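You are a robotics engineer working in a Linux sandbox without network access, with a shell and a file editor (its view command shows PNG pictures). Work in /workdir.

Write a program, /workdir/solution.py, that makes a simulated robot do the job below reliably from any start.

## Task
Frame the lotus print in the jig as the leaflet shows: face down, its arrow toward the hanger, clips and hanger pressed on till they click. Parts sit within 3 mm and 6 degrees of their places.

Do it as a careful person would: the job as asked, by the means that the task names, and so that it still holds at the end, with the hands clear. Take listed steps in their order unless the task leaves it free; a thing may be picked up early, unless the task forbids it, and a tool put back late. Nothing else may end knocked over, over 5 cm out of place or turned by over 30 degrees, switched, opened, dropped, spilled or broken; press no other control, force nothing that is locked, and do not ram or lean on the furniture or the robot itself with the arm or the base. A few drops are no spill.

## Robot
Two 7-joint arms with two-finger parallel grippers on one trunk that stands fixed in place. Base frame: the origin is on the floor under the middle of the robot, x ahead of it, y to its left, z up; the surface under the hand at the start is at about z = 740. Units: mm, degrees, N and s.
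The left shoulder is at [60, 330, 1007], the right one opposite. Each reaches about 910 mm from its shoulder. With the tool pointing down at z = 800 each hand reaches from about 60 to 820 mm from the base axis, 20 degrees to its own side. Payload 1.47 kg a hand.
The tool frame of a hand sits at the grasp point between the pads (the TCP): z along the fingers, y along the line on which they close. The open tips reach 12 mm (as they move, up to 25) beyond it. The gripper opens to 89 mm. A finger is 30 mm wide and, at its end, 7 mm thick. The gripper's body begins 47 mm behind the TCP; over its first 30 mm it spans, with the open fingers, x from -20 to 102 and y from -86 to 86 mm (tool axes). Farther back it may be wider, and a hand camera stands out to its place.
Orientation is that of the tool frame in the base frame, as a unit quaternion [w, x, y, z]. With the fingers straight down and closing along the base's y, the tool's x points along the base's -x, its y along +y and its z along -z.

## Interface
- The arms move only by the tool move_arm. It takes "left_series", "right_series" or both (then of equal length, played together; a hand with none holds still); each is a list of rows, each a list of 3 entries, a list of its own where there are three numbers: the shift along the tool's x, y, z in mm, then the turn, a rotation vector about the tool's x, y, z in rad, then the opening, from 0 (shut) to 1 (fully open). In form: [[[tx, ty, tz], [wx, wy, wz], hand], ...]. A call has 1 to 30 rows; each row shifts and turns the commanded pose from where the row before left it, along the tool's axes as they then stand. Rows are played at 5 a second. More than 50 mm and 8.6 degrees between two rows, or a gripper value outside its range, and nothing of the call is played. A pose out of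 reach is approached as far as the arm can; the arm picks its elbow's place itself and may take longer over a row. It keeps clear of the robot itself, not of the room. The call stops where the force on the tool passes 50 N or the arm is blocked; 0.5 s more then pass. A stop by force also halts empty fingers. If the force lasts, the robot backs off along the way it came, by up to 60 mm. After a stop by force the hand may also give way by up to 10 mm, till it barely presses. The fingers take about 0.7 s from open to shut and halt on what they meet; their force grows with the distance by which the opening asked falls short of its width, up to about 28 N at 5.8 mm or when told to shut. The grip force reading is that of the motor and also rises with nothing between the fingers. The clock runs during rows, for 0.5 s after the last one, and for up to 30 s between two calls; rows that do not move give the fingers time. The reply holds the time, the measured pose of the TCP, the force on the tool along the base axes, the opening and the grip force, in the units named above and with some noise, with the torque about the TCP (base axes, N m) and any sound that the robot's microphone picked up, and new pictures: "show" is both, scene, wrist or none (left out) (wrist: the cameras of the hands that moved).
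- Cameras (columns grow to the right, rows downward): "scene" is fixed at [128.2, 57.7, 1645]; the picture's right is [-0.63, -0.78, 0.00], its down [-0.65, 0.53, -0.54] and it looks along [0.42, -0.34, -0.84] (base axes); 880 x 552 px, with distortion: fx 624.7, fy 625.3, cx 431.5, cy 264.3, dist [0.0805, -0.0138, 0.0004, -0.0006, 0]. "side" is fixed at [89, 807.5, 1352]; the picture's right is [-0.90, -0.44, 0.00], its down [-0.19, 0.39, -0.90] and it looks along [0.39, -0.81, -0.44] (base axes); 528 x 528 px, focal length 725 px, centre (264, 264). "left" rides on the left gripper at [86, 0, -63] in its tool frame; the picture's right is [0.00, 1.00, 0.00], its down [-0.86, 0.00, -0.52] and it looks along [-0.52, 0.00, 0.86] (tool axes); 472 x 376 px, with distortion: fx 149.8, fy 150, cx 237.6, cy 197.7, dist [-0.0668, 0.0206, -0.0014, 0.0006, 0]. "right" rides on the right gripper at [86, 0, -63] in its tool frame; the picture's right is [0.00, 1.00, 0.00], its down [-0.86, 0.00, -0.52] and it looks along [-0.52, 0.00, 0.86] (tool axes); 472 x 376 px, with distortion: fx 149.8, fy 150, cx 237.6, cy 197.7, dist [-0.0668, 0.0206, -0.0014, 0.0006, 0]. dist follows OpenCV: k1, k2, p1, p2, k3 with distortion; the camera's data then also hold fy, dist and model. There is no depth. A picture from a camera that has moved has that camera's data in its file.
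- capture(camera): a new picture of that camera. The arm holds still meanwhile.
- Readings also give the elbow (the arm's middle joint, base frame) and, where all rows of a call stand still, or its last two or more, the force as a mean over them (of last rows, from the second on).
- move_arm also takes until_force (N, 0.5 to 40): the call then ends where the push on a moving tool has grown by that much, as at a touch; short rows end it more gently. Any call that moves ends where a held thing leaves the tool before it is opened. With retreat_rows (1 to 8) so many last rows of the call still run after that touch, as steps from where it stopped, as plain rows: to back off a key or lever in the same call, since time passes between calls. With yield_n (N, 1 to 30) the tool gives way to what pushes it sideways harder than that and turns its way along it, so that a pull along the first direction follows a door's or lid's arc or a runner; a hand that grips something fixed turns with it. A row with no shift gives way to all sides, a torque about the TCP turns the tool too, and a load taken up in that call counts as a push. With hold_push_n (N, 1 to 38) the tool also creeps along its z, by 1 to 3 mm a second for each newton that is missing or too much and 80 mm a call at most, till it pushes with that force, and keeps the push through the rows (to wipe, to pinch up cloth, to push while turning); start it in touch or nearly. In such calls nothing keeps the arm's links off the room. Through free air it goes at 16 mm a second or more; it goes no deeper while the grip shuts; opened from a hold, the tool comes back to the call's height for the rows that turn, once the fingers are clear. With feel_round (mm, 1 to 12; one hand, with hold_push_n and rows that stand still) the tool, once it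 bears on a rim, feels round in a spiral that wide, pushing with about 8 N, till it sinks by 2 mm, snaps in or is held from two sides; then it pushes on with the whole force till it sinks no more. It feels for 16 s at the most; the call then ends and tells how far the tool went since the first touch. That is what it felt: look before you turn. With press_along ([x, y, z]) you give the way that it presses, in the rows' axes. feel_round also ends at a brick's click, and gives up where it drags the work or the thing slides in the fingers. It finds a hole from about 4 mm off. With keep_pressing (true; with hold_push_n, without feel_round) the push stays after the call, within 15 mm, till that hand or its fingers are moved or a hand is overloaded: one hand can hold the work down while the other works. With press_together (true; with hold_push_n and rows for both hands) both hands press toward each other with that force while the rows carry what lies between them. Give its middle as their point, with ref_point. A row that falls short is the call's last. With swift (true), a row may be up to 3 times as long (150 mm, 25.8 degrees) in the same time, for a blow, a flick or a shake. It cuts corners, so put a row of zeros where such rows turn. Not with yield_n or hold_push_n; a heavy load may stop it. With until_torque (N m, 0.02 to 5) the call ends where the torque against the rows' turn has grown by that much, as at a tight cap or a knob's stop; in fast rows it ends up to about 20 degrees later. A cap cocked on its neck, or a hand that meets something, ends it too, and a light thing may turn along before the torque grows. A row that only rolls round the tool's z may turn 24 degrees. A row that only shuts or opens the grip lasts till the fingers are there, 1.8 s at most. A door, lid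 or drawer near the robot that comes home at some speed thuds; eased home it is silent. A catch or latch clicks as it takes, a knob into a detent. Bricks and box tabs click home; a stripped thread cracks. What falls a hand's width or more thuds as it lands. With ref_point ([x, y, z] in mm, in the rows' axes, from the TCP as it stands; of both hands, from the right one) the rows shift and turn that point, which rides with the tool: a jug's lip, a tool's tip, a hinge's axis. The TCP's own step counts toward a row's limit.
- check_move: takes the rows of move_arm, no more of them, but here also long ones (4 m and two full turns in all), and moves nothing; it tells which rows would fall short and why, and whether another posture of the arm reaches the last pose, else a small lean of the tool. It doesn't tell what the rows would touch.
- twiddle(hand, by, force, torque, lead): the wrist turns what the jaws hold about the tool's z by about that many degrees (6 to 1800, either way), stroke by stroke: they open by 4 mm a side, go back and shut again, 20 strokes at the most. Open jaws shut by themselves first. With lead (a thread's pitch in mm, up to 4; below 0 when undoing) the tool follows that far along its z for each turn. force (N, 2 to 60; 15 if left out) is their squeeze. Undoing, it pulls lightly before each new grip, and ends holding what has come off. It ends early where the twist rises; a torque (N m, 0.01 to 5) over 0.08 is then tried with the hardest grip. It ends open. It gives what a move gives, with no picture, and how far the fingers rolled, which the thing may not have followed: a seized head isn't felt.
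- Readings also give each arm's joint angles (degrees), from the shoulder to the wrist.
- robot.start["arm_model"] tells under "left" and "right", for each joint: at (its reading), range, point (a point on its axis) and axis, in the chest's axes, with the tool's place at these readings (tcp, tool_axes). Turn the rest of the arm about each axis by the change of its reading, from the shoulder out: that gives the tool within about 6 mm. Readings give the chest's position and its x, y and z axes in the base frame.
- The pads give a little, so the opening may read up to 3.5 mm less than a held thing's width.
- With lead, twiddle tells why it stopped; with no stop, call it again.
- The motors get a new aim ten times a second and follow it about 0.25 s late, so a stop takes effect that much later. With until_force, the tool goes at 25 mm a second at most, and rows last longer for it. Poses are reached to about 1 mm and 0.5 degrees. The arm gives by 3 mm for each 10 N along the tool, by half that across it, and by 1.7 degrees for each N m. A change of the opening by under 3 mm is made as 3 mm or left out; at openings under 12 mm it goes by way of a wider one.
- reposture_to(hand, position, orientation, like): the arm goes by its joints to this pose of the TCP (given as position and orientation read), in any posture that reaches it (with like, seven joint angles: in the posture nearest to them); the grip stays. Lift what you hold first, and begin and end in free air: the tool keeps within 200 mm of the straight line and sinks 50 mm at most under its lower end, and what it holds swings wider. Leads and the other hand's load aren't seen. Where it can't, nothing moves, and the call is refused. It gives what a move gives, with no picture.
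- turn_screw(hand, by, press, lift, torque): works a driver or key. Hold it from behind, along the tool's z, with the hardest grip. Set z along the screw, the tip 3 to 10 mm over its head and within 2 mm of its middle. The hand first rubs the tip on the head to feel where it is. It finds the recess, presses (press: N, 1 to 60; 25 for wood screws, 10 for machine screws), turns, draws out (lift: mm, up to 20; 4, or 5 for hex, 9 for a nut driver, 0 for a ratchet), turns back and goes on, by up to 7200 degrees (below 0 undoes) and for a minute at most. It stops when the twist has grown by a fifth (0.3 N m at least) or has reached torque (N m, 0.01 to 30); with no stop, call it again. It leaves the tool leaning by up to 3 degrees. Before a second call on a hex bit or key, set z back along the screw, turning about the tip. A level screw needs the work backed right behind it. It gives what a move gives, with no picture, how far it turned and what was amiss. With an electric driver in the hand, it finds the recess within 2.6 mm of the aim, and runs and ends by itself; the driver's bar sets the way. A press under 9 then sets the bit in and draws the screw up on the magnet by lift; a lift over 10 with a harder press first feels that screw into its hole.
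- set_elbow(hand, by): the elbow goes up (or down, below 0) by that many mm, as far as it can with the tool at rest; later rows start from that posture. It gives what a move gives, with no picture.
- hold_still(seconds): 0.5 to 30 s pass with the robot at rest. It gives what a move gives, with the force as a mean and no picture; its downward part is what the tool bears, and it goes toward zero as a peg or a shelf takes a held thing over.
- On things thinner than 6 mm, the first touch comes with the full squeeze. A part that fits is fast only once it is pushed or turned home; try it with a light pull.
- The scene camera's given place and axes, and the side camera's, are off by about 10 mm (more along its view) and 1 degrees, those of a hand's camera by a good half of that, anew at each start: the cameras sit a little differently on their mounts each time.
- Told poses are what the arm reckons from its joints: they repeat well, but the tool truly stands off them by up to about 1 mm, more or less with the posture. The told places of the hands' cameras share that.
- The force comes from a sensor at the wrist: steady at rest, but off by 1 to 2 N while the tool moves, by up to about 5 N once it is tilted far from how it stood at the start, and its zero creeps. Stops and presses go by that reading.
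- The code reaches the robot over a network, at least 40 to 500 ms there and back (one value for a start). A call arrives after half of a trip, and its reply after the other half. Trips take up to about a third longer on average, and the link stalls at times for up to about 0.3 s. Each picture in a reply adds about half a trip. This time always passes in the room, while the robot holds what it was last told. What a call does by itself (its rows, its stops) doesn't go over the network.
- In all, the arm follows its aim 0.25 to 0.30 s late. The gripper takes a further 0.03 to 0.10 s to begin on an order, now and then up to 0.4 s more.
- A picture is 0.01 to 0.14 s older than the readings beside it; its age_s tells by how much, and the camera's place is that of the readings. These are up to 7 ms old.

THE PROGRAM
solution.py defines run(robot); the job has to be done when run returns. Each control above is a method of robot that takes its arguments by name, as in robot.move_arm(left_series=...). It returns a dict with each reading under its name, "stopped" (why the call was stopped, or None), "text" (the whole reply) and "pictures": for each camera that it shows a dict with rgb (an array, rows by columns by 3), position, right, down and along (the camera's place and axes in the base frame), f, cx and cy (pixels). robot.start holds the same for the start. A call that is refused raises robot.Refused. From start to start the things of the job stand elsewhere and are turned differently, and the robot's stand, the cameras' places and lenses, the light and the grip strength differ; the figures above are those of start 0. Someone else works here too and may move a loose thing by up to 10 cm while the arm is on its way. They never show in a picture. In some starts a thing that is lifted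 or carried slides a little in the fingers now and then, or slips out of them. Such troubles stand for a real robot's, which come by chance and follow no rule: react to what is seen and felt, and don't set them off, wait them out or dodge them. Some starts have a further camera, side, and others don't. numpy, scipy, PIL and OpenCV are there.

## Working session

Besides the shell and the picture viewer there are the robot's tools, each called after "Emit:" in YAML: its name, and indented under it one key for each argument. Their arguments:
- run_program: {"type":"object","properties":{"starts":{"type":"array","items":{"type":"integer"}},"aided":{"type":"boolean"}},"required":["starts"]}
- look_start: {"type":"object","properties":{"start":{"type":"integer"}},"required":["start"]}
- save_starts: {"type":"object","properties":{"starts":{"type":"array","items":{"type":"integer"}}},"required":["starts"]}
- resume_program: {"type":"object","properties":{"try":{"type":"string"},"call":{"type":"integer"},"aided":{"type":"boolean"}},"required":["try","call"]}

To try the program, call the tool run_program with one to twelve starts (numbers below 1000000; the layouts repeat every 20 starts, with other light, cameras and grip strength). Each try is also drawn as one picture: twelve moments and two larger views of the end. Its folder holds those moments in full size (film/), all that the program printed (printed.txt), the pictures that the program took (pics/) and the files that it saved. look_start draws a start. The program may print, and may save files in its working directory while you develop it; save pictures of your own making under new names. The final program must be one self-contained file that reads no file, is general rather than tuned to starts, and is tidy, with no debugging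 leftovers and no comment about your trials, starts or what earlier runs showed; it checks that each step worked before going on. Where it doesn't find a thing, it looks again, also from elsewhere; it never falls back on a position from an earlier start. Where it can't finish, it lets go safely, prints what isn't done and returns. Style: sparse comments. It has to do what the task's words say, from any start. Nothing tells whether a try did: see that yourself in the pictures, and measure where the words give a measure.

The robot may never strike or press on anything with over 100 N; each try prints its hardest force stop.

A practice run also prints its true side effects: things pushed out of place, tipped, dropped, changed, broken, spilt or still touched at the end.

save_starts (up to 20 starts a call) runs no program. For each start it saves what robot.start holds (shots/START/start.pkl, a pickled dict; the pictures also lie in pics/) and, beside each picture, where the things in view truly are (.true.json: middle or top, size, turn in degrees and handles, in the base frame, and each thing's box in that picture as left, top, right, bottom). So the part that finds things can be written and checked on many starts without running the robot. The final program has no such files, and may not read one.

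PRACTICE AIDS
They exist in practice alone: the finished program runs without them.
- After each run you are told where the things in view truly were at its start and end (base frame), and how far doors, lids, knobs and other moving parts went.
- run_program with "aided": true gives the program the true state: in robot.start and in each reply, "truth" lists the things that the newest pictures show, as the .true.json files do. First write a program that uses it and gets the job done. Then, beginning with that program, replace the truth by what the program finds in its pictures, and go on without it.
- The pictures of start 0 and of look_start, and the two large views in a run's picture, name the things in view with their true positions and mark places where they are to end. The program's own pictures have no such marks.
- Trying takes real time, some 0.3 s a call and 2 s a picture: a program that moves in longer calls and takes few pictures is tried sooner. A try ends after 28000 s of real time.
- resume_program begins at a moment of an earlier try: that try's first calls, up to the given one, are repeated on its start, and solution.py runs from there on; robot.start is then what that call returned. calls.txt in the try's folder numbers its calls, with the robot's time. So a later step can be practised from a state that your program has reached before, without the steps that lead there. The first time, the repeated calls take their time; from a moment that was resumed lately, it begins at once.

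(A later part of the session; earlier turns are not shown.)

```bash
cd /workdir && cat src/p6_job.py
```

```text
# Seats in the jig's axes.
BAR_SEATS = {"right bar": ("long bar", flat(0, -SHORT, 0)), "left bar": ("long bar", flat(0, SHORT, 0, 180)),
             "near bar": ("plain short bar", flat(-LONG, 0, 0, -90)), "far bar": ("pinned short bar", flat(LONG, 0, 0, 90))}
CORNERS = {"near right": (-1, -1), "near left": (-1, 1), "far right": (1, -1), "far left": (1, 1)}
PART_SEATS = {f"{name} key": ("key", flat(x * (LONG - 14), y * (SHORT - 14), BAR_HEIGHT - 6, -45 * x * y)) for name, (x, y) in CORNERS.items()}
PART_SEATS |= {f"{name} clip": ("clip", flat(x * 45, y * (SHORT - PIN_INSET), BAR_HEIGHT + 7, -90 * y)) for name, (x, y) in CORNERS.items()}
PART_SEATS["hanger"] = "hanger", flat(LONG - PIN_INSET, 0, BAR_HEIGHT + 7)
LAYERS = ("pane", "mount", "print", "backing")
LIP, REBATE_X, REBATE_Y = 4.0, LONG - BAR_WIDTH, SHORT - BAR_WIDTH
FORWARD, LEAN = 135.0, 35.0
BOARD = Body([box(-155, 155, -140, 140, -BOARD_HEIGHT, 0)])
LEAFLET = Body([box(190 + 10 * k, 600, -420, 420, -12, 17.3 * k + 5) for k in range(17)])
WALL = Body([box(-600, 600, -700, -335, -8, 900)])
SHEET_ROOM = Body([box(-SHEET_HALF - 1.5, SHEET_HALF + 1.5, -6, 6, 0, SHEET_HEIGHT + 1)])


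class Bench:
    """What is known of the things on the table, and the looks that keep it up to date."""

    def __init__(self, robot):
        self.arm = Arm(robot)
        self.jig = self.rack = self.board = self.front = None
        self.standing, self.room, self.loose, self.seated = dict.fromkeys(SLOTS, 0.0), {}, [], {}
        self.variations = itertools.cycle([(0, 0), (-40, 10), (40, -10)])
        self.offsets, self.doubts = {True: [(0, 0)] * 2, False: [(-0.5, 0)] * 2}, []

    def fixtures(self):
        scene = [(JIG_BASE, self.jig), (JIG_BLOCKS, self.jig)]
        return scene + ([] if self.rack is None else [(PLATE, self.rack), (RAILS, self.rack)])

    def all_things(self):
        return self.loose + [thing for thing, _ in self.seated.values()]

    def things(self, without=None):
        for thing, seat in self.seated.values():
            thing.T = self.jig @ seat
        if self.arm.held:
            self.arm.held.T = self.arm.pose @ self.arm.held.in_hand
        return [(thing.body, thing.T) for thing in self.all_things() if thing is not without]

    def standing_sheets(self):
        return [(SHEETS[name], sheet_pose(self.rack, name, slid)) for name, slid in self.standing.items() if self.rack is not None]

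    def scene(self, without=None):
        """All that can hide a thing."""
        return self.fixtures() + self.standing_sheets() + self.things(without)

    def bars(self, without=None):
        return [thing for thing in self.all_things() if "bar" in thing.kind and thing is not without]

    def ground(self, *without):
        """All that a loose thing may lie on."""
        scene = self.fixtures() + [(thing.body, self.jig @ seat) for thing, seat in self.seated.values() if thing.kind not in PARTS]
        scene += [(bar.body, bar.T) for bar in self.bars() if bar in self.loose and bar not in without]
        return Relief(scene + ([] if self.board is None else [(BOARD, self.board)]), self.jig[2, 3] - JIG_FLOOR)

    def relief(self, without=None, sheets=True):
        """All that the hand must keep clear of."""
        if self.jig is None:
            return Relief([(LEAFLET, shift(450, -260, TABLE + JIG_FLOOR))], TABLE + 160)
        scene = self.fixtures() + self.things(without if self.arm.held is None else self.arm.held)
        scene += [(PIN, thing.T @ shift(x, PIN_INSET, BAR_HEIGHT)) for thing in self.all_things()
                  if thing is not without and thing is not self.arm.held for x in PINS.get(thing.kind, ())]
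        if self.rack is None:
            scene += [(Body([box(-200, 200, -600, -160, 0, 130)]), self.jig), (LEAFLET, shift(*self.jig[:3, 3]))]
        else:
            scene += [(SHEET_ROOM, sheet_pose(self.rack, name, slid)) for name, slid in self.standing.items() if sheets]
            scene += [(WALL, shift(*self.rack[:3, 3])), (LEAFLET, shift(min(self.jig[0, 3], self.rack[0, 3]), self.rack[1, 3] + 270, self.jig[2, 3]))]
        if self.board is not None:
            scene.append((BOARD, self.board))
        return Relief(scene, self.jig[2, 3] - JIG_FLOOR + (30 if self.board is None else 0))

    def see(self, target, yaw, height, back=40, pitch=5, width=WIDE):
        """Takes a picture of a target from about there, or from as near to that as the arm goes easily."""
        relief, options = self.relief(), []
        for swing, nearer in itertools.product((0, 20, -20, 45, -45), (0, 40, -40, 80, 120)):
            T = viewpoint(target + nearer * unit((SHOULDER - target) * (1, 1, 0)), yaw + swing, height, back, pitch)
            lift = max(12 - relief.hand_gap(T, width, 8, self.arm.load()), 0)
            T = shift(z=lift) @ T
            options.append((abs(swing) + abs(nearer) + lift + 200 * max(strain(T) - 0.5, 0), T))
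        return self.arm.travel(min(options, key=lambda item: item[0])[1], relief, None if self.arm.held else width, look=True)

    def feel_height(self, point, yaw=180, above=14, below=4):
        """Lowers the shut fingers on a point of the jig; gives how far above it they touch."""
        arm, T = self.arm, self.jig @ hand(np.asarray(point) + Z * tip_reach(0), yaw)
        arm.travel(shift(z=above) @ T, self.relief(), 0, 2)
        arm.zero = arm.force
        arm.touch(shift(z=-below) @ T)
        return arm.pose[2, 3] - T[2, 3]

    def calibrate(self):
        """Finds the jig, and on it how the camera sits on the hand."""
        for y in -260, -100, -420, -260:
            self.jig = None
            self.jig = rough_jig([self.see(np.array([490, y, TABLE]), 180, 400, 20, 15)])
            if self.jig is None:
                continue
            stations = (180, 230, 40, 15, WIDE), (120, 220, 50, 10, 40), (65, 170, 50, -5, WIDE), (215, 140, 60, 0, 16), (270, 160, 40, 0, WIDE)
            self.jig = fit_camera_and_jig([self.see(self.jig[:3, 3], *station) for station in stations])
            if self.jig is not None:
                height = self.feel_height((0, 0, 0))
                log('floor', P(self.jig), height)  #dbg
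                self.arm.rise(40)
                if abs(height) < 3:
                    self.jig = shift(z=height) @ self.jig
                    return
        raise Trouble("the jig is not to be found")

    def sight_jig(self, view):
        """Refits the jig in a picture; tells whether it is still about where it was."""
        for radii in (2, 1.5, 1.2), (5, 3, 2, 1.5, 1.2):
            jig, share, tried = fit_jig([view], self.jig, self.fixtures()[2:] + self.standing_sheets() + self.things(), radii)
            log('jig', (inv(self.jig) @ jig)[:3, 3], share, tried)  #dbg
            if share > (0.8 if radii[0] == 2 else 0.55) and tried > 40:
                self.jig = jig
                return True
        return False

    def find_jig(self):
        for yaw in 180, 230, 130:
            view = self.see(self.jig[:3, 3], yaw, 300, 50, 10)
            if self.sight_jig(view):
                return
            before, rough = self.jig, rough_jig([view], self.standing_sheets() + [(thing.body, thing.T) for thing in self.loose])
            for self.jig in nearby(flat(*rough[:2, 3], before[2, 3], yaw_of(rough)), 4) if rough is not None else ():
                if self.sight_jig(view):
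                    return
            self.jig = before
        raise Trouble("the jig is not to be found")

    def find_rack(self):
        for y, yaw in (-280, 180), (-200, 220), (-340, 150):
            views = [self.see(self.jig[:3, 3] + (dx, y, 0), yaw + swing, 360, 60, 10) for dx, swing in ((0, 0), (-90, 40))]
            rack = find_rack(views, self.jig, self.standing)
            if rack is not None:
                self.rack = rack
                return
        raise Trouble("the rack is not to be found")

    def sight_rack(self, views):
        """Refits the rack in some pictures; if it has been moved, finds it anew and gives up the step."""
        rack, share, tried = fit_rack(views, self.rack, self.standing, self.fixtures()[:2] + self.things(), (4, 3, 2, 1.5, 1.2))
        log('rack', (inv(self.rack) @ rack)[:3, 3], share, tried)  #dbg
        if share < 0.4 and tried > 40:
            self.find_rack()
            raise Trouble("the rack has been moved")
        self.rack = rack

    def find_bars(self):
        kinds = [kind for name, (kind, _) in BAR_SEATS.items() if name not in self.seated]
        halves = [LONG if kind == "long bar" else SHORT for kind in kinds]
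        for dy, swing in (0, 0), (-90, -50), (50, 30):
            views = [self.see(self.jig[:3, 3] + (dx, y + dy, 0), yaw + swing, height, back, 10)
                     for dx, y, yaw, height, back in ((0, 290, 200, 330, 70), (-20, 260, 270, 280, 40))]
            found = find_bars(views, self.jig, halves)
            if len(found) == len(halves):
                break
        else:
            raise Trouble("a bar is not to be found")
        found.sort(key=lambda item: (-item[0], pin_contrast(views, item[1])))
        self.loose = [thing for thing in self.loose if thing.kind in PARTS] + [Thing(kind, BARS[half], T) for kind, (half, T) in zip(kinds, found)]
        if self.board is None:
            middles = [bar.middle for bar in self.loose if bar.kind not in PARTS]
            self.board = flat(*np.median(middles, 0)[:2], self.jig[2, 3] - JIG_FLOOR + BOARD_HEIGHT, np.median([wrap(yaw_of(T), 180) for _, T in found]))
        for bar in self.bars():
            if bar in self.loose and abs(bar.T[2, 3] - self.board[2, 3]) < 3:
                bar.T = flat(*bar.T[:2, 3], self.board[2, 3], yaw_of(bar.T))

    def feel_bar(self, bar, poses):
        """Touches a bar's top, and takes of its likely poses the one that agrees best."""
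        spot = (22, 12, BAR_HEIGHT)
        felt = apply(bar.T, spot)[2] + self.feel_height(apply(inv(self.jig) @ bar.T, spot), 90 + yaw_of(inv(self.jig) @ bar.T) % 180, 18, 16)
        self.arm.rise(30)
        _, T = max(poses, key=lambda item: item[0] - abs(apply(item[1], spot)[2] - felt) / 20)
        log('felt bar', felt, P(T), felt - apply(T, spot)[2])  #dbg
        bar.T = shift(z=felt - apply(T, spot)[2]) @ T

    def find_fallen_bar(self, bar):
        """Looks for a bar round the place where it was last, and for the loose bars that it may have struck."""
        for swing in 0, 50, -50:
            views = [self.see(np.r_[bar.middle[:2], self.jig[2, 3]], yaw + swing, height, 60, 10) for yaw, height in ((170, 280), (260, 230))]
            self.sight_jig(views[0])
            seats = [self.jig @ seat for name, (kind, seat) in BAR_SEATS.items() if kind == bar.kind and name not in self.seated]
            self.loose.remove(bar)
            poses = fallen_bar_poses(views, bar, self.ground(), self.scene(), seats)
            self.loose.append(bar)
            if not poses:
                continue
            bar.T = poses[0][1]
            for other in [other for other in self.bars(bar) if other in self.loose and apart(other.middle, bar.middle) < 170]:
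                ground = self.ground(other, bar)
                score, T = settle_bar(views, other.body, other.T, ground, self.scene(other))
                other.T = T if score > 0.5 else (fallen_bar_poses(views, other, ground, self.scene(other)) + [(0, other.T)])[0][1]
            if apart(bar.middle, self.jig[:3, 3]) < 125:
                self.feel_bar(bar, poses)
            return
        self.find_bars()

    def find_in_slot(self, sheet):
        """Tells whether a lost sheet stands in its slot."""
        middle = apply(self.rack, (SHEET_X - 20, SLOTS[sheet.kind], 0))
        views = [self.see(middle + y * Y, 180 + y / 4, 260, 50, 10) for y in (-110, 40, 110)]
        slid, share = find_in_slot(views, sheet.kind, self.rack, self.fixtures() + self.standing_sheets())
        if share > 0.45:
            self.loose.remove(sheet)
            self.standing[sheet.kind] = slid
        return share > 0.45

    def find_sheet(self, sheet):
        """Looks for a sheet round the place where it was last: lying, leaning or in its slot."""
        name, level = sheet.kind, self.rack[2, 3]
        railed = self.standing.pop(name, None) is not None
        self.loose = [thing for thing in self.loose if thing is not sheet] + [sheet]
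        if railed and self.find_in_slot(sheet):
            return
        yaw, ground, foot = bearing(sheet.T[:, 0]), self.ground(), grid(shift(), (-88, 89), (-63, 64), 6).reshape(-1, 3)
        for swing, spread, least in (0, 1, 0.5), (35, 1.5, 0.4), (-35, 2.2, 0.25):
            views = [self.see(np.r_[sheet.middle[:2], level] + y * Y, 180 + swing + y / 4, 270, 50, 10) for y in (-120, -10, 100)]
            self.sight_jig(views[2])
            places = grid(shift(*sheet.middle[:2]), (-30 * spread, 31 * spread), (-120 * spread, 71 * spread), 10).reshape(-1, 3)
            starts = [ground.resting(flat(*place, yaw + 7 * spread * k), foot) @ lying(name) for place in places for k in range(-3, 4)]
            starts += [flat(*place + level * Z, yaw_of(self.rack)) @ turn(X * lean) for place in places for lean in range(-40, 41, 8)]
            T, evidence = find_sheet(views, name, starts, self.standing_sheets())
            if evidence > least:
                break
        else:
            if not railed and self.find_in_slot(sheet):
                return
            raise Lost(sheet, "is not to be found")
        turned = [T @ flip for flip in SHEET_FLIPS if name == "print" and shows_arrow(views, T @ flip)]
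        sheet.T = turned[0] if turned else T @ SHEET_FLIPS[int(name == "print" and T[2, 1] < 0 and tilt_of(T) > 45)]
        slid = inv(sheet_pose(self.rack, name)) @ T
        log('sheet found', name, P(inv(self.jig) @ sheet.T @ inv(lying(name))), P(slid), len(turned))  #dbg
        if tilt_of(slid) < 9 and abs(slid[1:3, 3]).max() < 6:
            self.loose.remove(sheet)
            self.standing[name] = slid[0, 3]

    def find_parts(self):
        """Looks for the loose small parts round the rack."""
        yaw, (dx, dy) = yaw_of(self.rack), next(self.variations)
        if self.standing:
            stations = [(SHEET_X, y, 180, 235, 20, 10) for y in (140, 60, 0, -60, -150)]
        else:
            stations = [(SHEET_X, y, 180, 200, 30, 5) for y in (130, 0, -140)]
        stations += [(-100, -130, 130, 200, 50, 5), (-120, 0, 200, 200, 20, 5), (-110, 120, 270, 200, 50, 5)]
        views = [self.see(apply(self.rack, (x + dx, y + dy, 0)), yaw + swing, *rest) for x, y, swing, *rest in stations]
        self.loose = [thing for thing in self.loose if thing.kind not in PARTS or apply(inv(self.rack), thing.middle)[1] > 200]
        self.sight_rack(views)
        self.front = self.front or table_front(views, self.rack)
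        self.room = self.room or {name: room_behind(views, self.rack, name, self.scene()) for name in self.standing}
        for kind in COUNTS:
            self.collect(views, kind, grid(self.rack, (-235, 200), (-250, 200), 2))

    def look_round(self, place, kind):
        """Looks for a small part that has gone astray near a place."""
        place = np.r_[place[:2], self.jig[2, 3]]
        views = [self.see(place, yaw, height, 50, 5) for yaw, height in ((130, 210), (230, 210), (290, 260))]
        self.collect(views, kind, grid(shift(*place), (-160, 160), (-160, 160), 2))

    def missing(self, kind):
        """How many small parts of a kind have not been found."""
        return COUNTS[kind] - sum(thing.kind == kind for thing in self.all_things())

    def collect(self, views, kind, points):
        """Adds to the loose things the likeliest parts of a kind that the views show, as many as are missing."""
        wanted, scene, ground, found = self.missing(kind), self.scene(), self.ground(), []
        points = points[(points[..., 0].max(1) > self.front) & (points[..., 0].mean(1) < min(self.jig[0, 3], self.rack[0, 3]) + 195)]
        points[..., 2] = ground.height(points) + 6
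        for strength, point in spot_parts(views, kind, points, self.standing_sheets()):
            if sum(score > 0.55 for score, _ in found) >= wanted or strength < (0.3 if kind == "clip" else 0.2):
                break
            if any(thing.kind in PARTS and thing.body.distance(thing.T, point) < 8 for thing in self.all_things() + [part for _, part in found]):
                continue
            T, sure = find_part(views, kind, point, scene, ground)
            if sure > LEAST_SURE[kind]:
                found.append((strength * sure, Thing(kind, PARTS[kind], T)))
        self.loose += [part for _, part in sorted(found, key=lambda item: -item[0])[:wanted]]

    def inspect(self, part):
        """Measures a small part from close by, from two sides."""
        relief, point, options = self.relief(), part.middle, []
        hiding = self.standing_sheets() + self.fixtures()
        for yaw, pitch, back in itertools.product(range(0, 360, 20), (0, 15), (45, 15)):
            T = viewpoint(point, yaw, 115, back, pitch)
            lift = max(10 - relief.hand_gap(T, WIDE), 0)
            T = shift(z=lift) @ T
            eye = apply(T, MOUNT[:3, 3])
            if strain(T) < 0.8 and in_sight(eye, point + [(0, 0, 3), (9, 0, 3), (-9, 0, 3), (0, 9, 3), (0, -9, 3)], hiding):
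                options.append((lift + 0.2 * pitch + 0.3 * (45 - back) + 20 * strain(T), unit(point - eye), T))
        if not options:
            raise Trouble(f"the {part.kind} is out of sight")
        now = wrist_turn(self.arm.pose)
        first = min(options, key=lambda item: item[0] + 0.08 * abs(wrist_turn(item[2]) - now))
        second = min(options, key=lambda item: item[0] + 150 * abs(np.linalg.norm(item[1] - first[1]) - 0.5)
                     + 0.08 * abs(wrist_turn(item[2]) - wrist_turn(first[2])))
        views = [self.arm.travel(T, relief, WIDE, look=True) for _, _, T in (first, second)]
        ground = self.ground()
        points = grid(shift(*point), (-30, 31), (-30, 31), 1.5)
        points[..., 2] = ground.height(points) + 6
        spots = [spot for strength, spot in spot_parts(views, part.kind, points, self.standing_sheets()) if strength > 0.3]
        fits = []
        for spot in [point] + sorted(spots, key=lambda spot: apart(spot, point))[:2]:
            fits.append(find_part(views, part.kind, spot, self.scene(part), ground))
            if fits[-1][1] > 0.8:
                break
        T, sure = max(fits, key=lambda item: item[1])
        if sure < 0.85 * LEAST_SURE[part.kind]:
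            raise Lost(part)
        part.T = T @ turn(X * 180) if part.kind == "key" and T[2, 2] < 0 else T
```

```bash
cd /workdir && cat src/p3_arm.py src/p5_grasp.py
```

```text
def wire_points(prisms, spacing):
    body = Body(prisms)
    a, b = body.corners[body.edges.T]
    return np.concatenate([np.linspace(p, q, int(np.linalg.norm(q - p) / spacing) + 2) for p, q in zip(a, b)])


WIRES = {kind: wire_points(body.prisms, 3) for kind, body in PARTS.items()}


@functools.lru_cache(64)
def finger_points(width):
    y, z = width / 2, tip_reach(width)
    blade = [(x, y + out, z - up) for out, up in ((0, 0), (3.5, 0), (7, 0), (0, 8), (7, 8), (0, 20), (7, 20)) for x in np.linspace(-15.5, 15.5, 9)]
    rib = [(x, y + 14, z - up) for up in (12, 24) for x in (-7.5, 0, 7.5)]
    return np.concatenate(both_sides([np.array(blade + rib)]))


HOUSING = wire_points([box(-21, 21, -46, 46, -78, -47), box(-28, 28, -44, 44, -95, -70), prism(disc(0, 0, 40, 8), -150, -85),
                       box(68, 104, -18, 18, -85, -46), box(38, 76, -8, 8, -135, -78), box(-55, -28, -17, 17, -120, -77),
                       prism(disc(0, 0, 62, 8), -380, -150)], 11)


@functools.lru_cache(64)
def housing_points(width):
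    y, z = width / 2, tip_reach(width)
    links = [(y + 14, z - 32), (y + 18, z - 40), (y + 26, z - 47), (y + 34, z - 54), (y + 42, z - 62), (y + 42, z - 75)]
    return np.r_[HOUSING, [(x, side * y, z) for y, z in links for side in (1, -1) for x in (-18, -6, 6, 18)]]


class Relief:
    """Height map of a scene, for checking how far things stay above it."""
    CORNER, SIZE = np.array([100.0, -1100.0]), (900, 1600)

    def __init__(self, scene, table):
        self.maps = {0: np.full(self.SIZE, table, np.float32)}
        prisms = [apply(T, V) for body, T in scene for V in body.prisms]
        for V in sorted(prisms, key=lambda V: V[:, 2].max()):
            hull = cv2.convexHull((V[:, :2] - self.CORNER)[:, ::-1].round().astype(np.int32))
            cv2.fillConvexPoly(self.maps[0], hull, float(max(V[:, 2].max(), table)))

    def height(self, points, margin=0):
        if margin not in self.maps:
            self.maps[margin] = cv2.dilate(self.maps[0], cv2.getStructuringElement(cv2.MORPH_ELLIPSE, (2 * margin + 1,) * 2))
        i, j = np.moveaxis((np.asarray(points)[..., :2] - self.CORNER + 0.5).astype(int), -1, 0)
        return self.maps[margin][i.clip(0, self.SIZE[0] - 1), j.clip(0, self.SIZE[1] - 1)]

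    def resting(self, T, foot):
        """Where a thing that is about at pose T comes to rest on the points of its foot."""
        level = flat(*T[:2, 3], 0, yaw_of(T))
        plane = linprog([1, *foot.mean(0)[:2]], -np.c_[np.ones(len(foot)), foot[:, :2]], -self.height(apply(level, foot)), bounds=(None, None)).x
        return level @ shift(z=plane[0]) @ turn(np.degrees(np.arctan([plane[2], -plane[1], 0])))

    def gap(self, poses, points, margin):
        """For each pose, the least height of its points over whatever lies within a margin of them."""
        poses = np.asarray(poses)
        placed = points @ np.swapaxes(poses[..., :3, :3], -1, -2) + poses[..., None, :3, 3]
        return (placed[..., 2] - self.height(placed, margin)).min(-1)

    def hand_gap(self, poses, width, margin=8, load=None):
        points = np.r_[finger_points(width), housing_points(width)]
        return self.gap(poses, points if load is None else np.r_[points, load], margin)


def heading(T):
    return bearing(T[:3, 3] - SHOULDER)


def yaw_and_lean(T):
    """Splits a tool pose into a yaw and a tilt (a rotation vector in tool axes)."""
    axis = np.cross(-Z, T[:3, 2])
    lean = axis / max(np.linalg.norm(axis), 1e-9) * (180 - tilt_of(T))
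    upright = turn(-lean) @ T
    return bearing(-upright[:, 0]), lean @ upright[:3, :3]


def forearm(T):
    """About how the forearm points, in tool axes, with the elbow up."""
    wrist = apply(T, -330 * Z) - SHOULDER
    slope = np.radians(np.clip(8 + 0.016 * np.hypot(*wrist[:2]) + 0.165 * wrist[2], 10, 100))
    return (np.sin(slope) * unit(wrist * (1, 1, 0)) - np.cos(slope) * Z) @ T[:3, :3]


def wrist_turn(T):
    """About what the last joint reads at this pose; it ends near 175 either way."""
    return -bearing(forearm(T))


def strain(T):
    """0 for a pose that is easy for the arm, 1 at the end of its reach or where its wrist is wound up or straight."""
    wrist, bend = apply(T, -330 * Z) - SHOULDER, np.degrees(np.arccos(forearm(T)[2]))
    return max(0, (abs(wrist_turn(T)) - 130) / 32, (np.linalg.norm(wrist) - 660) / 65, (330 - np.hypot(*wrist[:2])) / 100, (26 - bend) / 14)


def reading_pose(reply, side):
    w, x, y, z = reply[side + "_orientation"]
    T = shift(*reply[side + "_position"])
    T[:3, :3] = Rotation.from_quat([x, y, z, w]).as_matrix()
    return T


def rows_for(start, poses, opening):
    steps = [inv(a) @ b for a, b in zip([start] + poses[:-1], poses)]
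    return [[D[:3, 3].tolist(), np.radians(rotvec_of(D)).tolist(), opening] for D in steps]


def line(start, end, step=45.0, degrees=8.0):
    D = inv(start) @ end
    n = int(max(np.linalg.norm(D[:3, 3]) / step, np.linalg.norm(rotvec_of(D)) / degrees)) + 1
    return [start @ shift(*D[:3, 3] * k / n) @ turn(rotvec_of(D) * k / n) for k in range(1, n + 1)]


class Arm:
    """The right arm. Every move is reckoned from the measured pose."""

    def __init__(self, robot):
        self.robot, self.asked, self.held, self.failed, self.zero = robot, WIDE, None, [], np.zeros(3)
        self.clicked = self.has_taken = False
        self.lens = {"told": MOUNT.copy(), "mount": MOUNT, "gain": np.ones(3, np.float32)}
        self.read(robot.start)

    def read(self, reply):
        self.reply, self.pose = reply, reading_pose(reply, "right")
        self.width, self.force = reply["right_grip_width"], np.array(reply["right_ft_force"])
        self.clicked |= any(sound in str(reply.get("heard")) for sound in ("snap", "click"))
        if self.held and ("left the tool" in str(reply["stopped"]) or self.width < self.held.grip / 3):
            thing, self.held = self.held, None
            thing.T = self.pose @ thing.in_hand
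            raise Lost(thing, "slipped out of the fingers")

    def call(self, control, **arguments):
        try:
            self.read(getattr(self.robot, control)(**arguments))
        except self.robot.Refused as refusal:
            raise Trouble(f"{control} was refused: {refusal}") from None

    def play(self, poses, settle=0, look=False, **options):
        """Plays poses as rows. Gives a view if asked to look, else whether a force stopped the call."""
        poses = list(poses) or [self.pose]
        rows = rows_for(self.pose, poses + poses[-1:] * settle, float(np.clip(self.asked / WIDE, 0, 1)))
        for i in range(0, len(rows), 30):
            show = {"show": "wrist"} if look and i + 30 >= len(rows) else {}
            self.call("move_arm", right_series=rows[i:i + 30], **show, **options)
            if self.reply["stopped"]:
                break
        if look:
            shown = self.reply.get("pictures") or {}
            return View(shown["right"], self.pose, self.width, self.lens) if "right" in shown else self.look()
        return bool(self.reply["stopped"])

    def load(self):
        return apply(self.held.in_hand, wire_points(self.held.body.prisms, 12)) if self.held else None

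    def look(self):
        reply = self.robot.capture(camera="right")
        self.clicked |= "snap" in str(reply.get("heard"))
        return View(reply["pictures"]["right"], self.pose, self.width, self.lens)

    def move(self, T, step=45.0, settle=1, **options):
        return self.play(line(self.pose, T, step), settle, **options)

    def rise(self, height, step=45.0, **options):
        return self.move(shift(z=height) @ self.pose, step, **options)

    def jaws(self, width, **options):
        self.asked = width
        return self.play([], 1, **options)

    def touch(self, *way, force=2.0, step=1.5):
        """Goes slowly through some poses till the push has grown by the force; tells whether it did."""
        legs = list(zip((self.pose,) + way, way))
        step = max(step, sum(np.linalg.norm((b - a)[:3, 3]) for a, b in legs) / (29 - len(legs)))
        return self.play([T for a, b in legs for T in line(a, b, step)], 1, until_force=force)

    def reach(self, *way, force=3.0, step=3.0):
        """Like touch, for a way that should be free: goes on after a stop that does not repeat. Tells whether it got through."""
        for _ in range(4):
            before = self.pose
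            if not self.touch(*way, force=force, step=step) or np.linalg.norm((self.pose - way[-1])[:3, 3]) < 2:
                return True
            if np.linalg.norm((self.pose - before)[:3, 3]) < 2.5:
                break
            way = way[-1:]
        return False

    def push(self, limit):
        """Pushes straight down, little by little, till a click or the force limit; then eases off."""
        inward = unit((SHOULDER - self.pose[:3, 3]) * (1, 1, 0))
        for i in range(int(limit / 2)):
            load = self.force - self.zero
            if self.clicked or load[2] > limit:
                break
            self.move(shift(*0.13 * load * (1, 1, 0) + (2 if i else 3.5) * (0.3 * inward - Z)) @ self.pose)
            log('push', self.pose[:3, 3], self.force - self.zero, self.clicked)  #dbg
        self.move(shift(*(self.force - self.zero) * (0.13, 0.13, 0.4)) @ self.pose)

    def route(self, T, height, pace):
        """Poses up to a height, across and down to T. The wrist turns the way that it can go, and far only while upright."""
        (yaw0, lean0), (yaw1, lean1) = yaw_and_lean(self.pose), yaw_and_lean(T)
        yaw0 += 360 * round((180 + heading(self.pose) - self.reply["right_joint angles"][6] - yaw0) / 360)
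        yaw1 += 360 * round((180 + heading(T) - wrist_turn(T) - yaw1) / 360)
        a, b = np.r_[self.pose[:2, 3], max(self.pose[2, 3], height), yaw0, lean0], np.r_[T[:2, 3], max(T[2, 3], height), yaw1, lean1]
        upright = [np.r_[c[:4], 0, 0, 0] for c in (a, b) if np.linalg.norm(c[4:]) > 20 and abs(yaw1 - yaw0) > 25]
        stops = [a]
        for c in upright + [b]:
            n = int(max(np.linalg.norm((c - stops[-1])[:3]) / 90, np.linalg.norm((c - stops[-1])[3:]) / 18) / pace) + 1
            stops += list(np.linspace(stops[-1], c, n + 1)[1:])
        across = [hand(c[:3], c[3]) @ turn(c[4:]) for c in stops]
        up = line(self.pose, across[0], 45 * pace) if a[2] > self.pose[2, 3] else []
        return up, across[1:], (line(across[-1], T, 45 * pace) if b[2] > T[2, 3] else [])

    def raise_elbow(self):
        reach = unit(apply(self.pose, -330 * Z) - SHOULDER)
        elbow = np.array(self.reply["right_elbow"]) - SHOULDER
        if abs(unit(elbow - elbow @ reach * reach) @ unit(np.cross(Z, reach))) > 0.5:
            self.call("set_elbow", hand="right", by=250)

    def unwind(self):
        """Brings the arm back to its usual posture, high over the table."""
        self.rise(max(1080 - self.pose[2, 3], 0), 20)
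        self.move(shift(*(np.array([450, -280, 1080]) - self.pose[:3, 3])) @ self.pose, 25)
        self.call("reposture_to", hand="right", position=[450, -280, 1080], orientation=[0, 1, 0, 0], like=[0, -15, 0, 115, 0, 80, 5])

    def travel(self, T, relief, width=None, settle=2, **options):
        """Goes to T at the lowest height that keeps the hand and its load clear."""
        widths, load = {self.width, self.width if width is None else width}, self.load()
        for again in False, True:
            if again or self.reply["right_joint angles"][5] < 0:
                self.unwind()
            elif relief.hand_gap(self.pose, self.width, 3, load) > 4:
                self.raise_elbow()
            for height in np.arange(min(self.pose[2, 3], T[2, 3]), 1200, 12):
                up, across, down = self.route(T, height, 0.42 if self.held else 1.0)
                dense = [U for a, b in zip(([self.pose] + up)[-1:] + across, across) for U in line(a, b, 12)]
                if all(relief.hand_gap(dense, w, 8, load).min() > 7 for w in widths):
                    break
            else:
                raise Trouble("there is no free way for the hand")
            if width is not None and up and abs(width - self.asked) > 3:
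                self.play(up)
                up = []
            self.asked = self.asked if width is None else width
            result = self.play(up + up[-1:] + across + (across[-1:] + down if down else []), settle, swift=not self.held, **options)
            if np.linalg.norm((self.pose - T)[:3, 3]) < 8 and np.linalg.norm(rotvec_of(inv(T) @ self.pose)) < 4:
                return result
        raise Trouble("the arm does not get where it should")

    def take(self, thing, grip):
        """Comes down on a thing from close above and shuts the fingers on it."""
        if not self.reach(grip.tool, force=4):
            self.failed.append(grip.tool)
            raise Lost(thing, "has something in its way")
        self.jaws(0)
        off = (inv(self.pose) @ grip.tool)[:3, 3]
        log('take', thing.kind, grip.width, self.width, off, self.force)  #dbg
        least = max(grip.width - 4.2, grip.width / 3) if grip.direct else grip.width / 3
        if not least < self.width < grip.width + (2 if grip.direct else 4):
            self.failed.append(grip.tool)
            self.jaws(grip.opening)
            raise Lost(thing, "was missed by the fingers")
        self.held, self.has_taken = thing, True
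        thing.grip, thing.in_hand = grip.width, shift(off[0], 0, off[2]) @ grip.in_hand

    def is_new(self, tool, reach=7):
        """Whether a tool pose is unlike those that have failed."""
        return not any(np.linalg.norm((T - tool)[:3, 3]) < reach and np.linalg.norm(rotvec_of(inv(T) @ tool)) < 10 for T in self.failed)

    def untried(self, grips):
        return (grip for grip in grips if self.is_new(grip.tool))

    def release(self, play=6.0, **options):
        thing, self.held = self.held, None
        thing.T = self.pose @ thing.in_hand
        return self.jaws(thing.grip + play, **options)

    def park_left(self):
        """Takes the left hand out of the way, above everything on the table."""
        start = reading_pose(self.reply, "left")
        up = shift(z=max(1050 - start[2, 3], 0)) @ start
        aside = shift(400 - up[0, 3], 480 - up[1, 3]) @ up
        self.call("move_arm", left_series=rows_for(start, line(start, up) + line(up, aside), 1.0)[:30])


def viewpoint(target, yaw, height, back=0.0, pitch=0.0):
    """Tool pose that has the camera a height over the target, and back from it on the camera's side."""
    T = hand((0, 0, 0), yaw, pitch)
    return shift(*(np.asarray(target) + apply(turn(Z * yaw), (-back, 0, height)) - (T @ MOUNT)[:3, 3])) @ T




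Grip = collections.namedtuple("Grip", "tool in_hand width opening direct", defaults=(True,))


class Thing:
    def __init__(self, kind, body, T):
        self.kind, self.body, self.T = kind, body, T
        self.grip = self.in_hand = None

    @property
    def middle(self):
        return apply(self.T, self.body.corners.mean(0))


def bar_grip(offset, side, pitch, depth):
    """Tool pose in a bar's axes that has the pads' lowest corner at an offset along it and a depth under its top."""
    T = hand((0, 0, 0), side, pitch)
    corner = apply(T, (-15 * np.sign(pitch), 0, tip_reach(BAR_WIDTH)))
    return shift(*(np.array([offset, BAR_WIDTH / 2, BAR_HEIGHT - depth]) - corner)) @ T


def bar_grips(bar, seat, relief):
    """Yields the grips, best first, with room for the hand both where the bar lies and at its seat."""
    half = bar.body.corners[:, 0].max()
    options = []
    for side, forward, pitch, depth in itertools.product((0, 180), np.arange(40 - half, half - 39, 12), (0, 10, -10, 20, -20), (9, 6.5)):
        G = bar_grip(forward * (1 if side else -1), side, pitch, depth)
        hard = max(strain(bar.T @ G), strain(shift(z=40) @ bar.T @ G), strain(seat @ G))
        if hard < 1:
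            cost = abs(forward - max(half - 95, 0)) / 30 + abs(pitch) / 8 + 4 * hard + 9 - depth
            options += [(cost, G, 11), (cost + 2, G, 6)]
    for _, G, play in sorted(options, key=lambda item: item[0]):
        if min(relief.hand_gap(bar.T @ G, BAR_WIDTH + play, play // 5), relief.hand_gap(seat @ G, BAR_WIDTH + 6, 1)) > 0.7:
            yield Grip(bar.T @ G, inv(G), BAR_WIDTH, BAR_WIDTH + play)


def bar_pushes(bar, relief, ground):
    """Yields (start, end, the bar's pose afterwards) for pushes of the shut fingers on an end of a bar, along it or across it."""
    half, foot, level = bar.body.corners[:, 0].max(), bar_foot(bar.body), flat(*bar.T[:3, 3], yaw_of(bar.T))
    moves = [((end * (half - 14), y), -end * X, distance) for end in (1, -1) for y in (14, 4, 24, -8) for distance in (45, 90)]
    moves += [((end * (half - inset), 14), side * Y, distance) for end in (1, -1) for side in (1, -1) for inset in (32, 14, 0) for distance in (25, 45, 80)]
    for (x, y), way, distance in moves:
        pivot = level @ shift(-0.41 * half * np.sign(x), 14)
        swing = pivot @ turn(Z * np.degrees(np.arctan(way[1] * distance / (x + 0.41 * half * np.sign(x))))) @ inv(pivot)
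        way, after = level[:3, :3] @ way, swing @ shift(*level[:3, 0] * way[0] * distance) @ bar.T
        if ground.gap(line(bar.T, after, 10), foot, 0).min() < min(ground.gap(bar.T, foot, 0), 0) - 2:
            continue
        for yaw in bearing(way) + np.array([90, 270, 0, 180]):
            T = hand(apply(bar.T, (x, y, BAR_HEIGHT)) + Z * (tip_reach(0) - 8), yaw)
            start = next(U for U in (shift(*-back * way) @ T for back in itertools.count(0, 2)) if bar.body.distance(bar.T, apply(U, finger_points(0))).min() > 3.5)
            end = shift(*(distance + 4) * way) @ start
            if max(strain(start), strain(end)) < 0.9 and relief.hand_gap(line(start, end, 4), 0, 2).min() > 1:
                yield start, end, after
                break


def sheet_grips(sheet, relief, can_lay):
    """Yields the face grips, best first, of a sheet that lies or leans anyhow; each with the lift that turns it to the pads."""
    thick, options = THICK[sheet.kind], []
    for (E, half), (other, _) in zip(SHEET_EDGES, SHEET_EDGES[2:] + SHEET_EDGES[:2]):
        edge = sheet.T @ E
        up = np.copysign(1, edge[2, 1])
        for along, yaw, bite, angle, clear in itertools.product(np.arange(-4, 5) * (half - 24) / 4, (0, 180), (13, 9), range(0, 46, 9), (11, 5, 2.5)):
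            T = edge @ shift(along) @ turn(X * -up * angle) @ hand((0, up * (13 - clear - thick / 2), tip_reach(26) - bite), yaw)
            in_hand = inv(E @ hand((along, 0, tip_reach(thick) - bite), yaw))
            if tilt_of(T) > 116:
                risen = sheet.T @ other @ turn(X * up * angle) @ inv(other) @ inv(in_hand)
                cost = angle / 9 + abs(along) / 25 + 9 / clear + (13 - bite) / 2 + 2 * (half < 70) + max(130 - tilt_of(T), 0) / 5
                options.append((cost + 4 * strain(T), Grip(T, in_hand, thick, 26), risen))
    for _, grip, risen in sorted(options, key=lambda item: item[0]):
        way = [grip.tool @ shift(z=-back) for back in (0, 12, 30)]
        if (strain(grip.tool) < 1 and relief.gap(way, finger_points(26), 2).min() > 1.5
                and relief.gap(way, housing_points(26), 4).min() > 4 and can_lay(grip.in_hand)):
            yield grip, risen


def edge_push(sheet, E, half, distance, relief):
    """Start and end of a push of the shut fingers on an edge of a lying sheet, or None."""
    edge = sheet.T @ E
    way = unit(-edge[:3, 2] * (1, 1, 0))
    for along, flip in itertools.product((0, 0.35, -0.35, 0.6, -0.6), (90, -90)):
        point = apply(edge, (along * half, 0, 0))
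        T = hand(point - 13 * way + Z * (tip_reach(0) - 5), bearing(way) + flip)
        poses = [shift(*way * step) @ T for step in np.arange(0, distance + 7, 3)]
        lift = max(-relief.gap(poses, finger_points(0), 1).min(), 0)
        if lift < 5.5 + THICK[sheet.kind] / 4 and strain(T) < 0.8 and relief.gap(poses, housing_points(0), 4).min() + lift > 4:
            return shift(z=lift) @ T, shift(*way * (distance + 6) + lift * Z) @ T
    return None


def pinches(part, lane):
    """Ways to pinch a small part, in its axes: the closing line, the width and where the pads can bear."""
    square = np.array(list(itertools.product(np.linspace(-6, 6, 5), repeat=2)))
    if part.kind == "key":
        flanks = [(x, 0, z) for x in (-9, 9) for z in np.linspace(-6, 6, 5)]
        askew = lane @ part.T[:3, :3]
        return [(X, 18, np.insert(square, 0, 0, 1)), (Y, 12, np.array(flanks)), (Z, 12, np.insert(square * (1.4, 0.7), 2, 0, 1)),
                (askew, round(np.ptp(part.body.corners @ askew)) + 0.5, np.outer(np.linspace(-6, 6, 5), part.T[2, :3]))]
    end, hub = part.body.corners[:, 0].max(), np.outer(np.linspace(-7, 7, 8), Z)
    return [(apply(turn(Z * angle), Y), 14, hub) for angle in range(0, 180, 15)] + [
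        (Z, 14, np.c_[np.r_[disc(0, 0, 6.5, 12), disc(0, 0, 3, 6)], np.zeros(18)]),
        (X, end + 7, np.array([((end - 7) / 2, y, -6) for y in (-2, 0, 2)]))]


def pad_faces(width):
    x, z = np.meshgrid(np.linspace(-15.5, 15.5, 17), tip_reach(width) - np.arange(0, 20, 2.0))
    return np.concatenate([np.c_[x.ravel(), np.full(x.size, side * width / 2), z.ravel()] for side in (1, -1)])


def tipping(kind, in_hand):
    """The tool pitch at which to set a held part down, and its tilt from upright then."""
    pitches = np.arange(-20, 66, 2.5)
    up = in_hand[0, 2] * np.sin(np.radians(pitches)) - in_hand[2, 2] * np.cos(np.radians(pitches))
    tilts = np.degrees(np.arccos(np.clip(abs(up) if kind == "key" else up, -1, 1)))
    best = (tilts + 0.05 * abs(pitches)).argmin()
    return pitches[best], tilts[best]


def is_upright(part):
    return min(tilt_of(part.T), 180 - tilt_of(part.T) if part.kind == "key" else 180) < 8


def pinch_options(part, relief, lane):
    """Yields (cost, tool pose, the part's pose in the hand, width, whether the pads hold it true)."""
    for axis, width, patch in pinches(part, lane):
        across, patch = part.T[:3, :3] @ axis, apply(part.T, patch)
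        for y, pitch in itertools.product((across, -across) if abs(across[2]) < 0.36 else (), (0, 12, -12, 24, -24, 36)):
            R = np.eye(4)
            R[:3, 0] = unit(np.cross(y, -Z))
            R[:3, 1:3] = np.c_[y, np.cross(R[:3, 0], y)]
            R = R @ turn(Y * pitch)
            local = apply(inv(R), patch)
            for roll in (0, 9, -9, 18, -18) if part.kind == "key" else (0,):
                middle = shift(*patch.mean(0))
                rolled = middle @ R @ turn(X * roll) @ inv(middle @ R)
                near = rolled @ middle @ R @ shift(z=-32)
                hard = strain(near)
                if hard >= 1 or relief.gap([near @ shift(x) for x in (-13, 0, 13)], housing_points(width), 0).max() < 0:
                    continue
                for slide, bite in itertools.product((0, 3, -3, 6, -6, 9, -9, 13, -13, 17, -17), (3, 4.5, 6, 8, 10, 12)):
                    x, tip = local[:, 0].mean() - slide, local[:, 2].min() + bite
                    inset = np.minimum(tip - local[:, 2], 15 - abs(local[:, 0] - x))
                    if inset.max() < 2.5 + abs(roll) / 6:
                        continue
                    true = part.kind != "key" or width == 18 or np.ptp(local[inset > 0.5][:, ::2], axis=0).max() > 13
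                    T = R @ shift(x, local[:, 1].mean(), tip - tip_reach(width))
                    cost = (abs(pitch) + abs(slide) + 4 * abs(roll)) / 12 + 3 * hard + 9 / inset.max() + 12 * (inset.max() < 3.5)
                    yield cost + 2 * (width > 20) + 12 * abs(y[2]) + 2 * (not true) + (width == 12), rolled @ T, inv(T) @ part.T, width, true


def part_grips(part, relief, lane, can_seat):
    """Yields the grips of a small part, best first: those that let it be seated at once, then those that let it be set upright."""
    options = []
    for cost, T, in_hand, width, true in pinch_options(part, relief, lane):
        pitch, tilt = tipping(part.kind, in_hand)
        down, corners = turn(Y * pitch)[2, :3], np.array([(x, 0, tip_reach(width)) for x in (-15, 15)])
        sticks_out = (apply(in_hand, part.body.corners) @ down).max() - (corners @ down).max()
        direct = bool(true and is_upright(part) and sticks_out > 4.5)
        detour = 10 + max(3 - sticks_out, 0) / 2 + (tilt / 10 if tilt < 33 else 12 + min(max(tilt - 60, 0) / 3, 14))
        for tight, margin, play in (0, 3, 8), (3, 2, 8), (25, 1, 5):
            grip = Grip(T, in_hand, width, width + play, True)
            options += [(cost + tight, margin, grip)] * direct + [(cost + tight + detour, margin, grip._replace(direct=False))]
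    for _, margin, grip in sorted(options, key=lambda item: item[0]):
        if (relief.gap(grip.tool, finger_points(grip.opening), margin) > min(margin, 1.5)
                and relief.gap([grip.tool @ shift(z=-back) for back in (0, 12, 30)], housing_points(grip.opening), 4).min() > 4
                and part.body.distance(grip.in_hand, pad_faces(grip.width + 4)).min() > 1.3 and (not grip.direct or can_seat(grip.in_hand))):
            yield grip
```

```bash
cd /workdir && cp -r src src_ctx12a; ls runs/022_start80 | head; grep -n "" runs/022_start80/moves.txt | sed -n '196,226p' | cut -c1-260; grep -n "def sheet_pose" -A6 src/*.py; grep -n "^RAILS\|^PLATE\|^SLOTS\|^SHEET_\|^THICK" -A1 src/p1_shapes.py
```

```text
calls.txt
ckpt
film
film.png
log.txt
moves.txt
pics
printed.txt
solution.py
views
196:115 move_arm 3 {} t 263.0 [514.2, -11.7, 806.5] w 17.9 27.8 F [0.0, -0.1, -0.5] M [0.02, 0.02, 0.01] J [  7  32  32 107 -22  48 -21] E [ 248 -280 1232]   2.2s
197:   ERR 115 0 [ 0.1  -0.07  0.  ] [-0.07  0.09  0.09]
198:116 move_arm 18 {'show': 'wrist', 'swift': False} t 267.3 [453.6, -161.0, 813.5] w 17.9 27.7 F [-0.2, 0.0, -0.2] M [0.0, -0.01, 0.01] J [  9   7  14 137  -3  36  70] E [ 144 -304 1291]   9.6s
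199:   ERR 116 2 [0.17 0.21 0.99] [ 0.21 -0.09 -0.27]
200:117 move_arm 3 {} t 268.7 [454.3, -162.2, 806.6] w 17.9 27.7 F [-0.1, -0.1, 0.1] M [0.02, -0.01, 0.0] J [  9   8  14 137  -4  35  71] E [ 150 -303 1290]   3.2s
201:   ERR 117 2 [-0.61 -0.51 -0.51] [-0.21  0.09  0.2 ]
202:118 move_arm 20 {'until_force': 4.5} t 271.8 [455.2, -161.2, 797.5] w 17.9 28.1 F [-0.5, -0.3, 0.4] M [0.01, -0.03, 0.01] J [  9  10  14 137  -4  34  71] E [ 157 -302 1287] STOP stopped in row 12 (right hand): the force on the tool changed by as much as wa
203:119 move_arm 1 {} t 272.7 [455.0, -161.2, 800.7] w 17.9 28.2 F [-0.2, 0.3, 0.0] M [-0.03, -0.02, 0.01] J [  9   9  14 137  -4  34  71] E [ 155 -302 1288]   2.1s
204:   ERR 119 0 [-0.2  0.   0.2] [-0.04 -0.11 -0.  ]
205:120 move_arm 15 {'until_force': 4.5} t 275.2 [454.3, -161.6, 793.2] w 17.9 28.1 F [-0.7, 0.1, 1.0] M [-0.01, 0.05, 0.01] J [  9  10  14 138  -4  32  71] E [ 159 -302 1286] STOP stopped in row 10 (right hand): the force on the tool changed by as much as was
206:121 move_arm 2 {} t 276.5 [454.4, -161.6, 793.2] w 24.8 0.1 F [-0.4, 0.1, 0.1] M [-0.01, -0.06, 0.02] J [  9  10  14 138  -4  32  71] E [ 159 -302 1286]   3.6s
207:122 move_arm 3 {} t 277.7 [454.5, -161.5, 818.2] w 24.8 0.1 F [0.1, -0.1, 0.0] M [0.02, 0.02, 0.02] J [  9   6  14 137  -3  36  70] E [ 140 -304 1293]   1.8s
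208:   ERR 122 0 [0.1 0.1 0. ] [ 0.11 -0.04  0.  ]
209:123 move_arm 5 {'swift': True} t 279.4 [453.5, -160.5, 805.8] w 0.0 21.8 F [-0.1, -0.3, 0.1] M [0.05, 0.0, 0.02] J [  6   9  17 137  -4  35  27] E [ 151 -305 1289]   3.0s
210:   ERR 123 2 [-0.03 -0.18 -0.41] [-0.11 -0.23  0.17]
211:124 move_arm 13 {'until_force': 2.0} t 282.3 [452.9, -160.2, 792.5] w 0.0 22.5 F [-0.2, 0.1, 0.8] M [-0.01, 0.0, 0.02] J [  6  11  17 137  -6  33  28] E [ 161 -304 1286] STOP stopped in row 11 (right hand): the force on the tool changed by as much as was a
212:125 move_arm 3 {} t 283.6 [453.2, -159.7, 816.9] w 0.0 22.0 F [0.0, -0.1, -0.1] M [0.02, 0.01, 0.01] J [  6   7  18 137  -4  37  26] E [ 143 -306 1292]   2.7s
213:   ERR 125 0 [ 0.3  0.5 -0.6] [0.   0.23 0.  ]
214:126 move_arm 1 {} t 284.6 [452.5, -160.2, 841.2] w 0.0 22.1 F [-0.1, -0.6, -0.2] M [0.09, 0.0, 0.01] J [  6   3  18 136  -2  41  25] E [ 125 -307 1297]   1.9s
215:   ERR 126 0 [-0.7 -0.5  0.3] [ 0.11 -0.   -0.11]
216:127 move_arm 7 {'show': 'wrist', 'swift': True} t 286.6 [479.3, -428.7, 840.2] w 88.8 0.1 F [-0.2, 0.1, 0.3] M [-0.01, -0.02, 0.02] J [-12   4  -1 135   0  41  26] E [ 131 -346 1296]   4.1s
217:   ERR 127 2 [ 1.37 -0.29  0.33] [ 0.11 -0.04 -0.01]
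218:128 move_arm 6 {'show': 'wrist', 'swift': True} t 288.6 [470.6, -468.9, 839.8] w 88.8 0.0 F [0.0, 0.3, 0.0] M [-0.04, 0.02, 0.01] J [-17   4  -1 135   0  40 -39] E [ 130 -353 1295]   3.7s
219:   ERR 128 2 [-0.19 -0.02 -0.08] [-0.27  0.19 -0.04]
220:129 move_arm 6 {'show': 'wrist', 'swift': True} t 291.2 [496.4, -455.1, 809.1] w 19.6 0.1 F [-0.5, 0.2, 0.2] M [-0.03, -0.05, 0.0] J [-16   7   0 142  10  20 -25] E [ 146 -355 1291]   4.6s
221:   ERR 129 2 [-0.93 -0.24 -0.3 ] [-0.14 -0.18 -0.06]
222:130 move_arm 11 {'until_force': 4} t 294.2 [504.3, -453.9, 780.5] w 19.6 0.1 F [-0.2, -0.3, -0.3] M [0.05, -0.02, 0.03] J [-17  13   1 141  12  15 -28] E [ 173 -363 1280]   6.1s
223:   ERR 130 1 [0.73 0.93 0.45] [ 0.21  0.06 -0.13]
224:131 move_arm 2 {} t 295.4 [504.3, -453.9, 780.6] w 12.0 27.5 F [-0.2, -0.3, 0.0] M [0.03, -0.04, 0.02] J [-17  13   1 141  12  15 -28] E [ 173 -363 1281]   3.9s
225:132 move_arm 3 {} t 296.7 [497.8, -454.4, 809.0] w 12.0 27.9 F [-0.2, -0.2, 0.2] M [0.03, -0.01, 0.02] J [-16   8   0 142  11  20 -26] E [ 147 -355 1291]   4.1s
226:   ERR 132 0 [-0.23 -0.36 -0.94] [0. 0. 0.]
src/p4_find.py:201:def sheet_pose(rack, name, slid=0.0):
src/p4_find.py-202-    return rack @ shift(SHEET_X + slid, SLOTS[name])
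src/p4_find.py-203-
src/p4_find.py-204-
src/p4_find.py-205-def fit_rack(views, rack, sheets, scene=(), radii=(7, 5, 3, 2, 1.5, 1.2)):
src/p4_find.py-206-    """Refits the rack; sheets tells how far each sheet in it has been slid along its rails."""
src/p4_find.py-207-    opaque = [name for name in sheets if name != "pane"]
196:PLATE_HEIGHT, SHEET_X, SHEET_HALF, SHEET_HEIGHT = 8.0, 60.3, 88.9, 127.0
197:SLOTS = {"mount": 90.0, "backing": 30.0, "pane": -30.0, "print": -90.0}
198:THICK = {"mount": 2.0, "backing": 4.0, "pane": 3.0, "print": 2.0}
199:PLATE = Body([box(-159, 159, -124, 124, -PLATE_HEIGHT, 0)])
200:RAILS = Body([box(SHEET_X - 70, SHEET_X + 70, y + side * (THICK[name] / 2 + 1), y + side * (THICK[name] / 2 + 9), 0, 21)
201-              for name, y in SLOTS.items() for side in (1, -1)])
--
213:SHEET_MIDDLE = shift(z=SHEET_HEIGHT / 2)
214:SHEET_FLIPS = [SHEET_MIDDLE @ turn(axis * 180) @ inv(SHEET_MIDDLE) for axis in (0 * X, X, Y, Z)]
215:SHEET_EDGES = [(SHEET_MIDDLE @ turn(Y * 90 * k) @ shift(z=reach), half)
216-               for k, (reach, half) in enumerate([(SHEET_HEIGHT / 2, SHEET_HALF), (SHEET_HALF, SHEET_HEIGHT / 2)] * 2)]
```

```bash
cd /workdir && ls runs | tail -50 | tr '\n' ' '; for d in runs/02[0-2]_start*; do echo "$d: $(grep -h 'sheet corner' $d/log.txt 2>/dev/null | awk '{printf "%s %s | ", $0, ""}' | cut -c1-20)"; done | head -3; ls runs/022_start80/* | head -30
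```

```text
018_start33 018_start37 018_start38 018_start39 019_start41 019_start42 019_start45 019_start48 019_start49 019_start51 019_start52 019_start55 019_start56 019_start57 020_start60 020_start61 020_start62 020_start63 020_start64 020_start65 020_start66 020_start67 020_start68 020_start69 020_start70 020_start71 021_start72 021_start73 021_start74 021_start75 021_start76 021_start77 021_start78 021_start79 021_start80 021_start81 021_start83 021_start85 022_start72 022_start78 022_start80 022_start81 022_start82 022_start83 022_start84 022_start86 022_start87 022_start88 022_start89 022_start90 runs/020_start60: [c330 p65] sheet cor
runs/020_start61: [c230 p119] sheet co
runs/020_start62: [c266 p57] sheet cor
runs/022_start80/calls.txt
runs/022_start80/film.png
runs/022_start80/log.txt
runs/022_start80/moves.txt
runs/022_start80/printed.txt
runs/022_start80/solution.py

runs/022_start80/ckpt:
far_bar.pkl
far_left_key.pkl
far_right_key.pkl
left_bar.pkl
mount.pkl
near_bar.pkl
near_left_key.pkl
near_right_key.pkl
pane.pkl
print.pkl
right_bar.pkl

runs/022_start80/film:
00_0s.png
01_26s.png
02_51s.png
03_83s.png
04_116s.png
05_146s.png
06_198s.png
07_246s.png
08_307s.png
```

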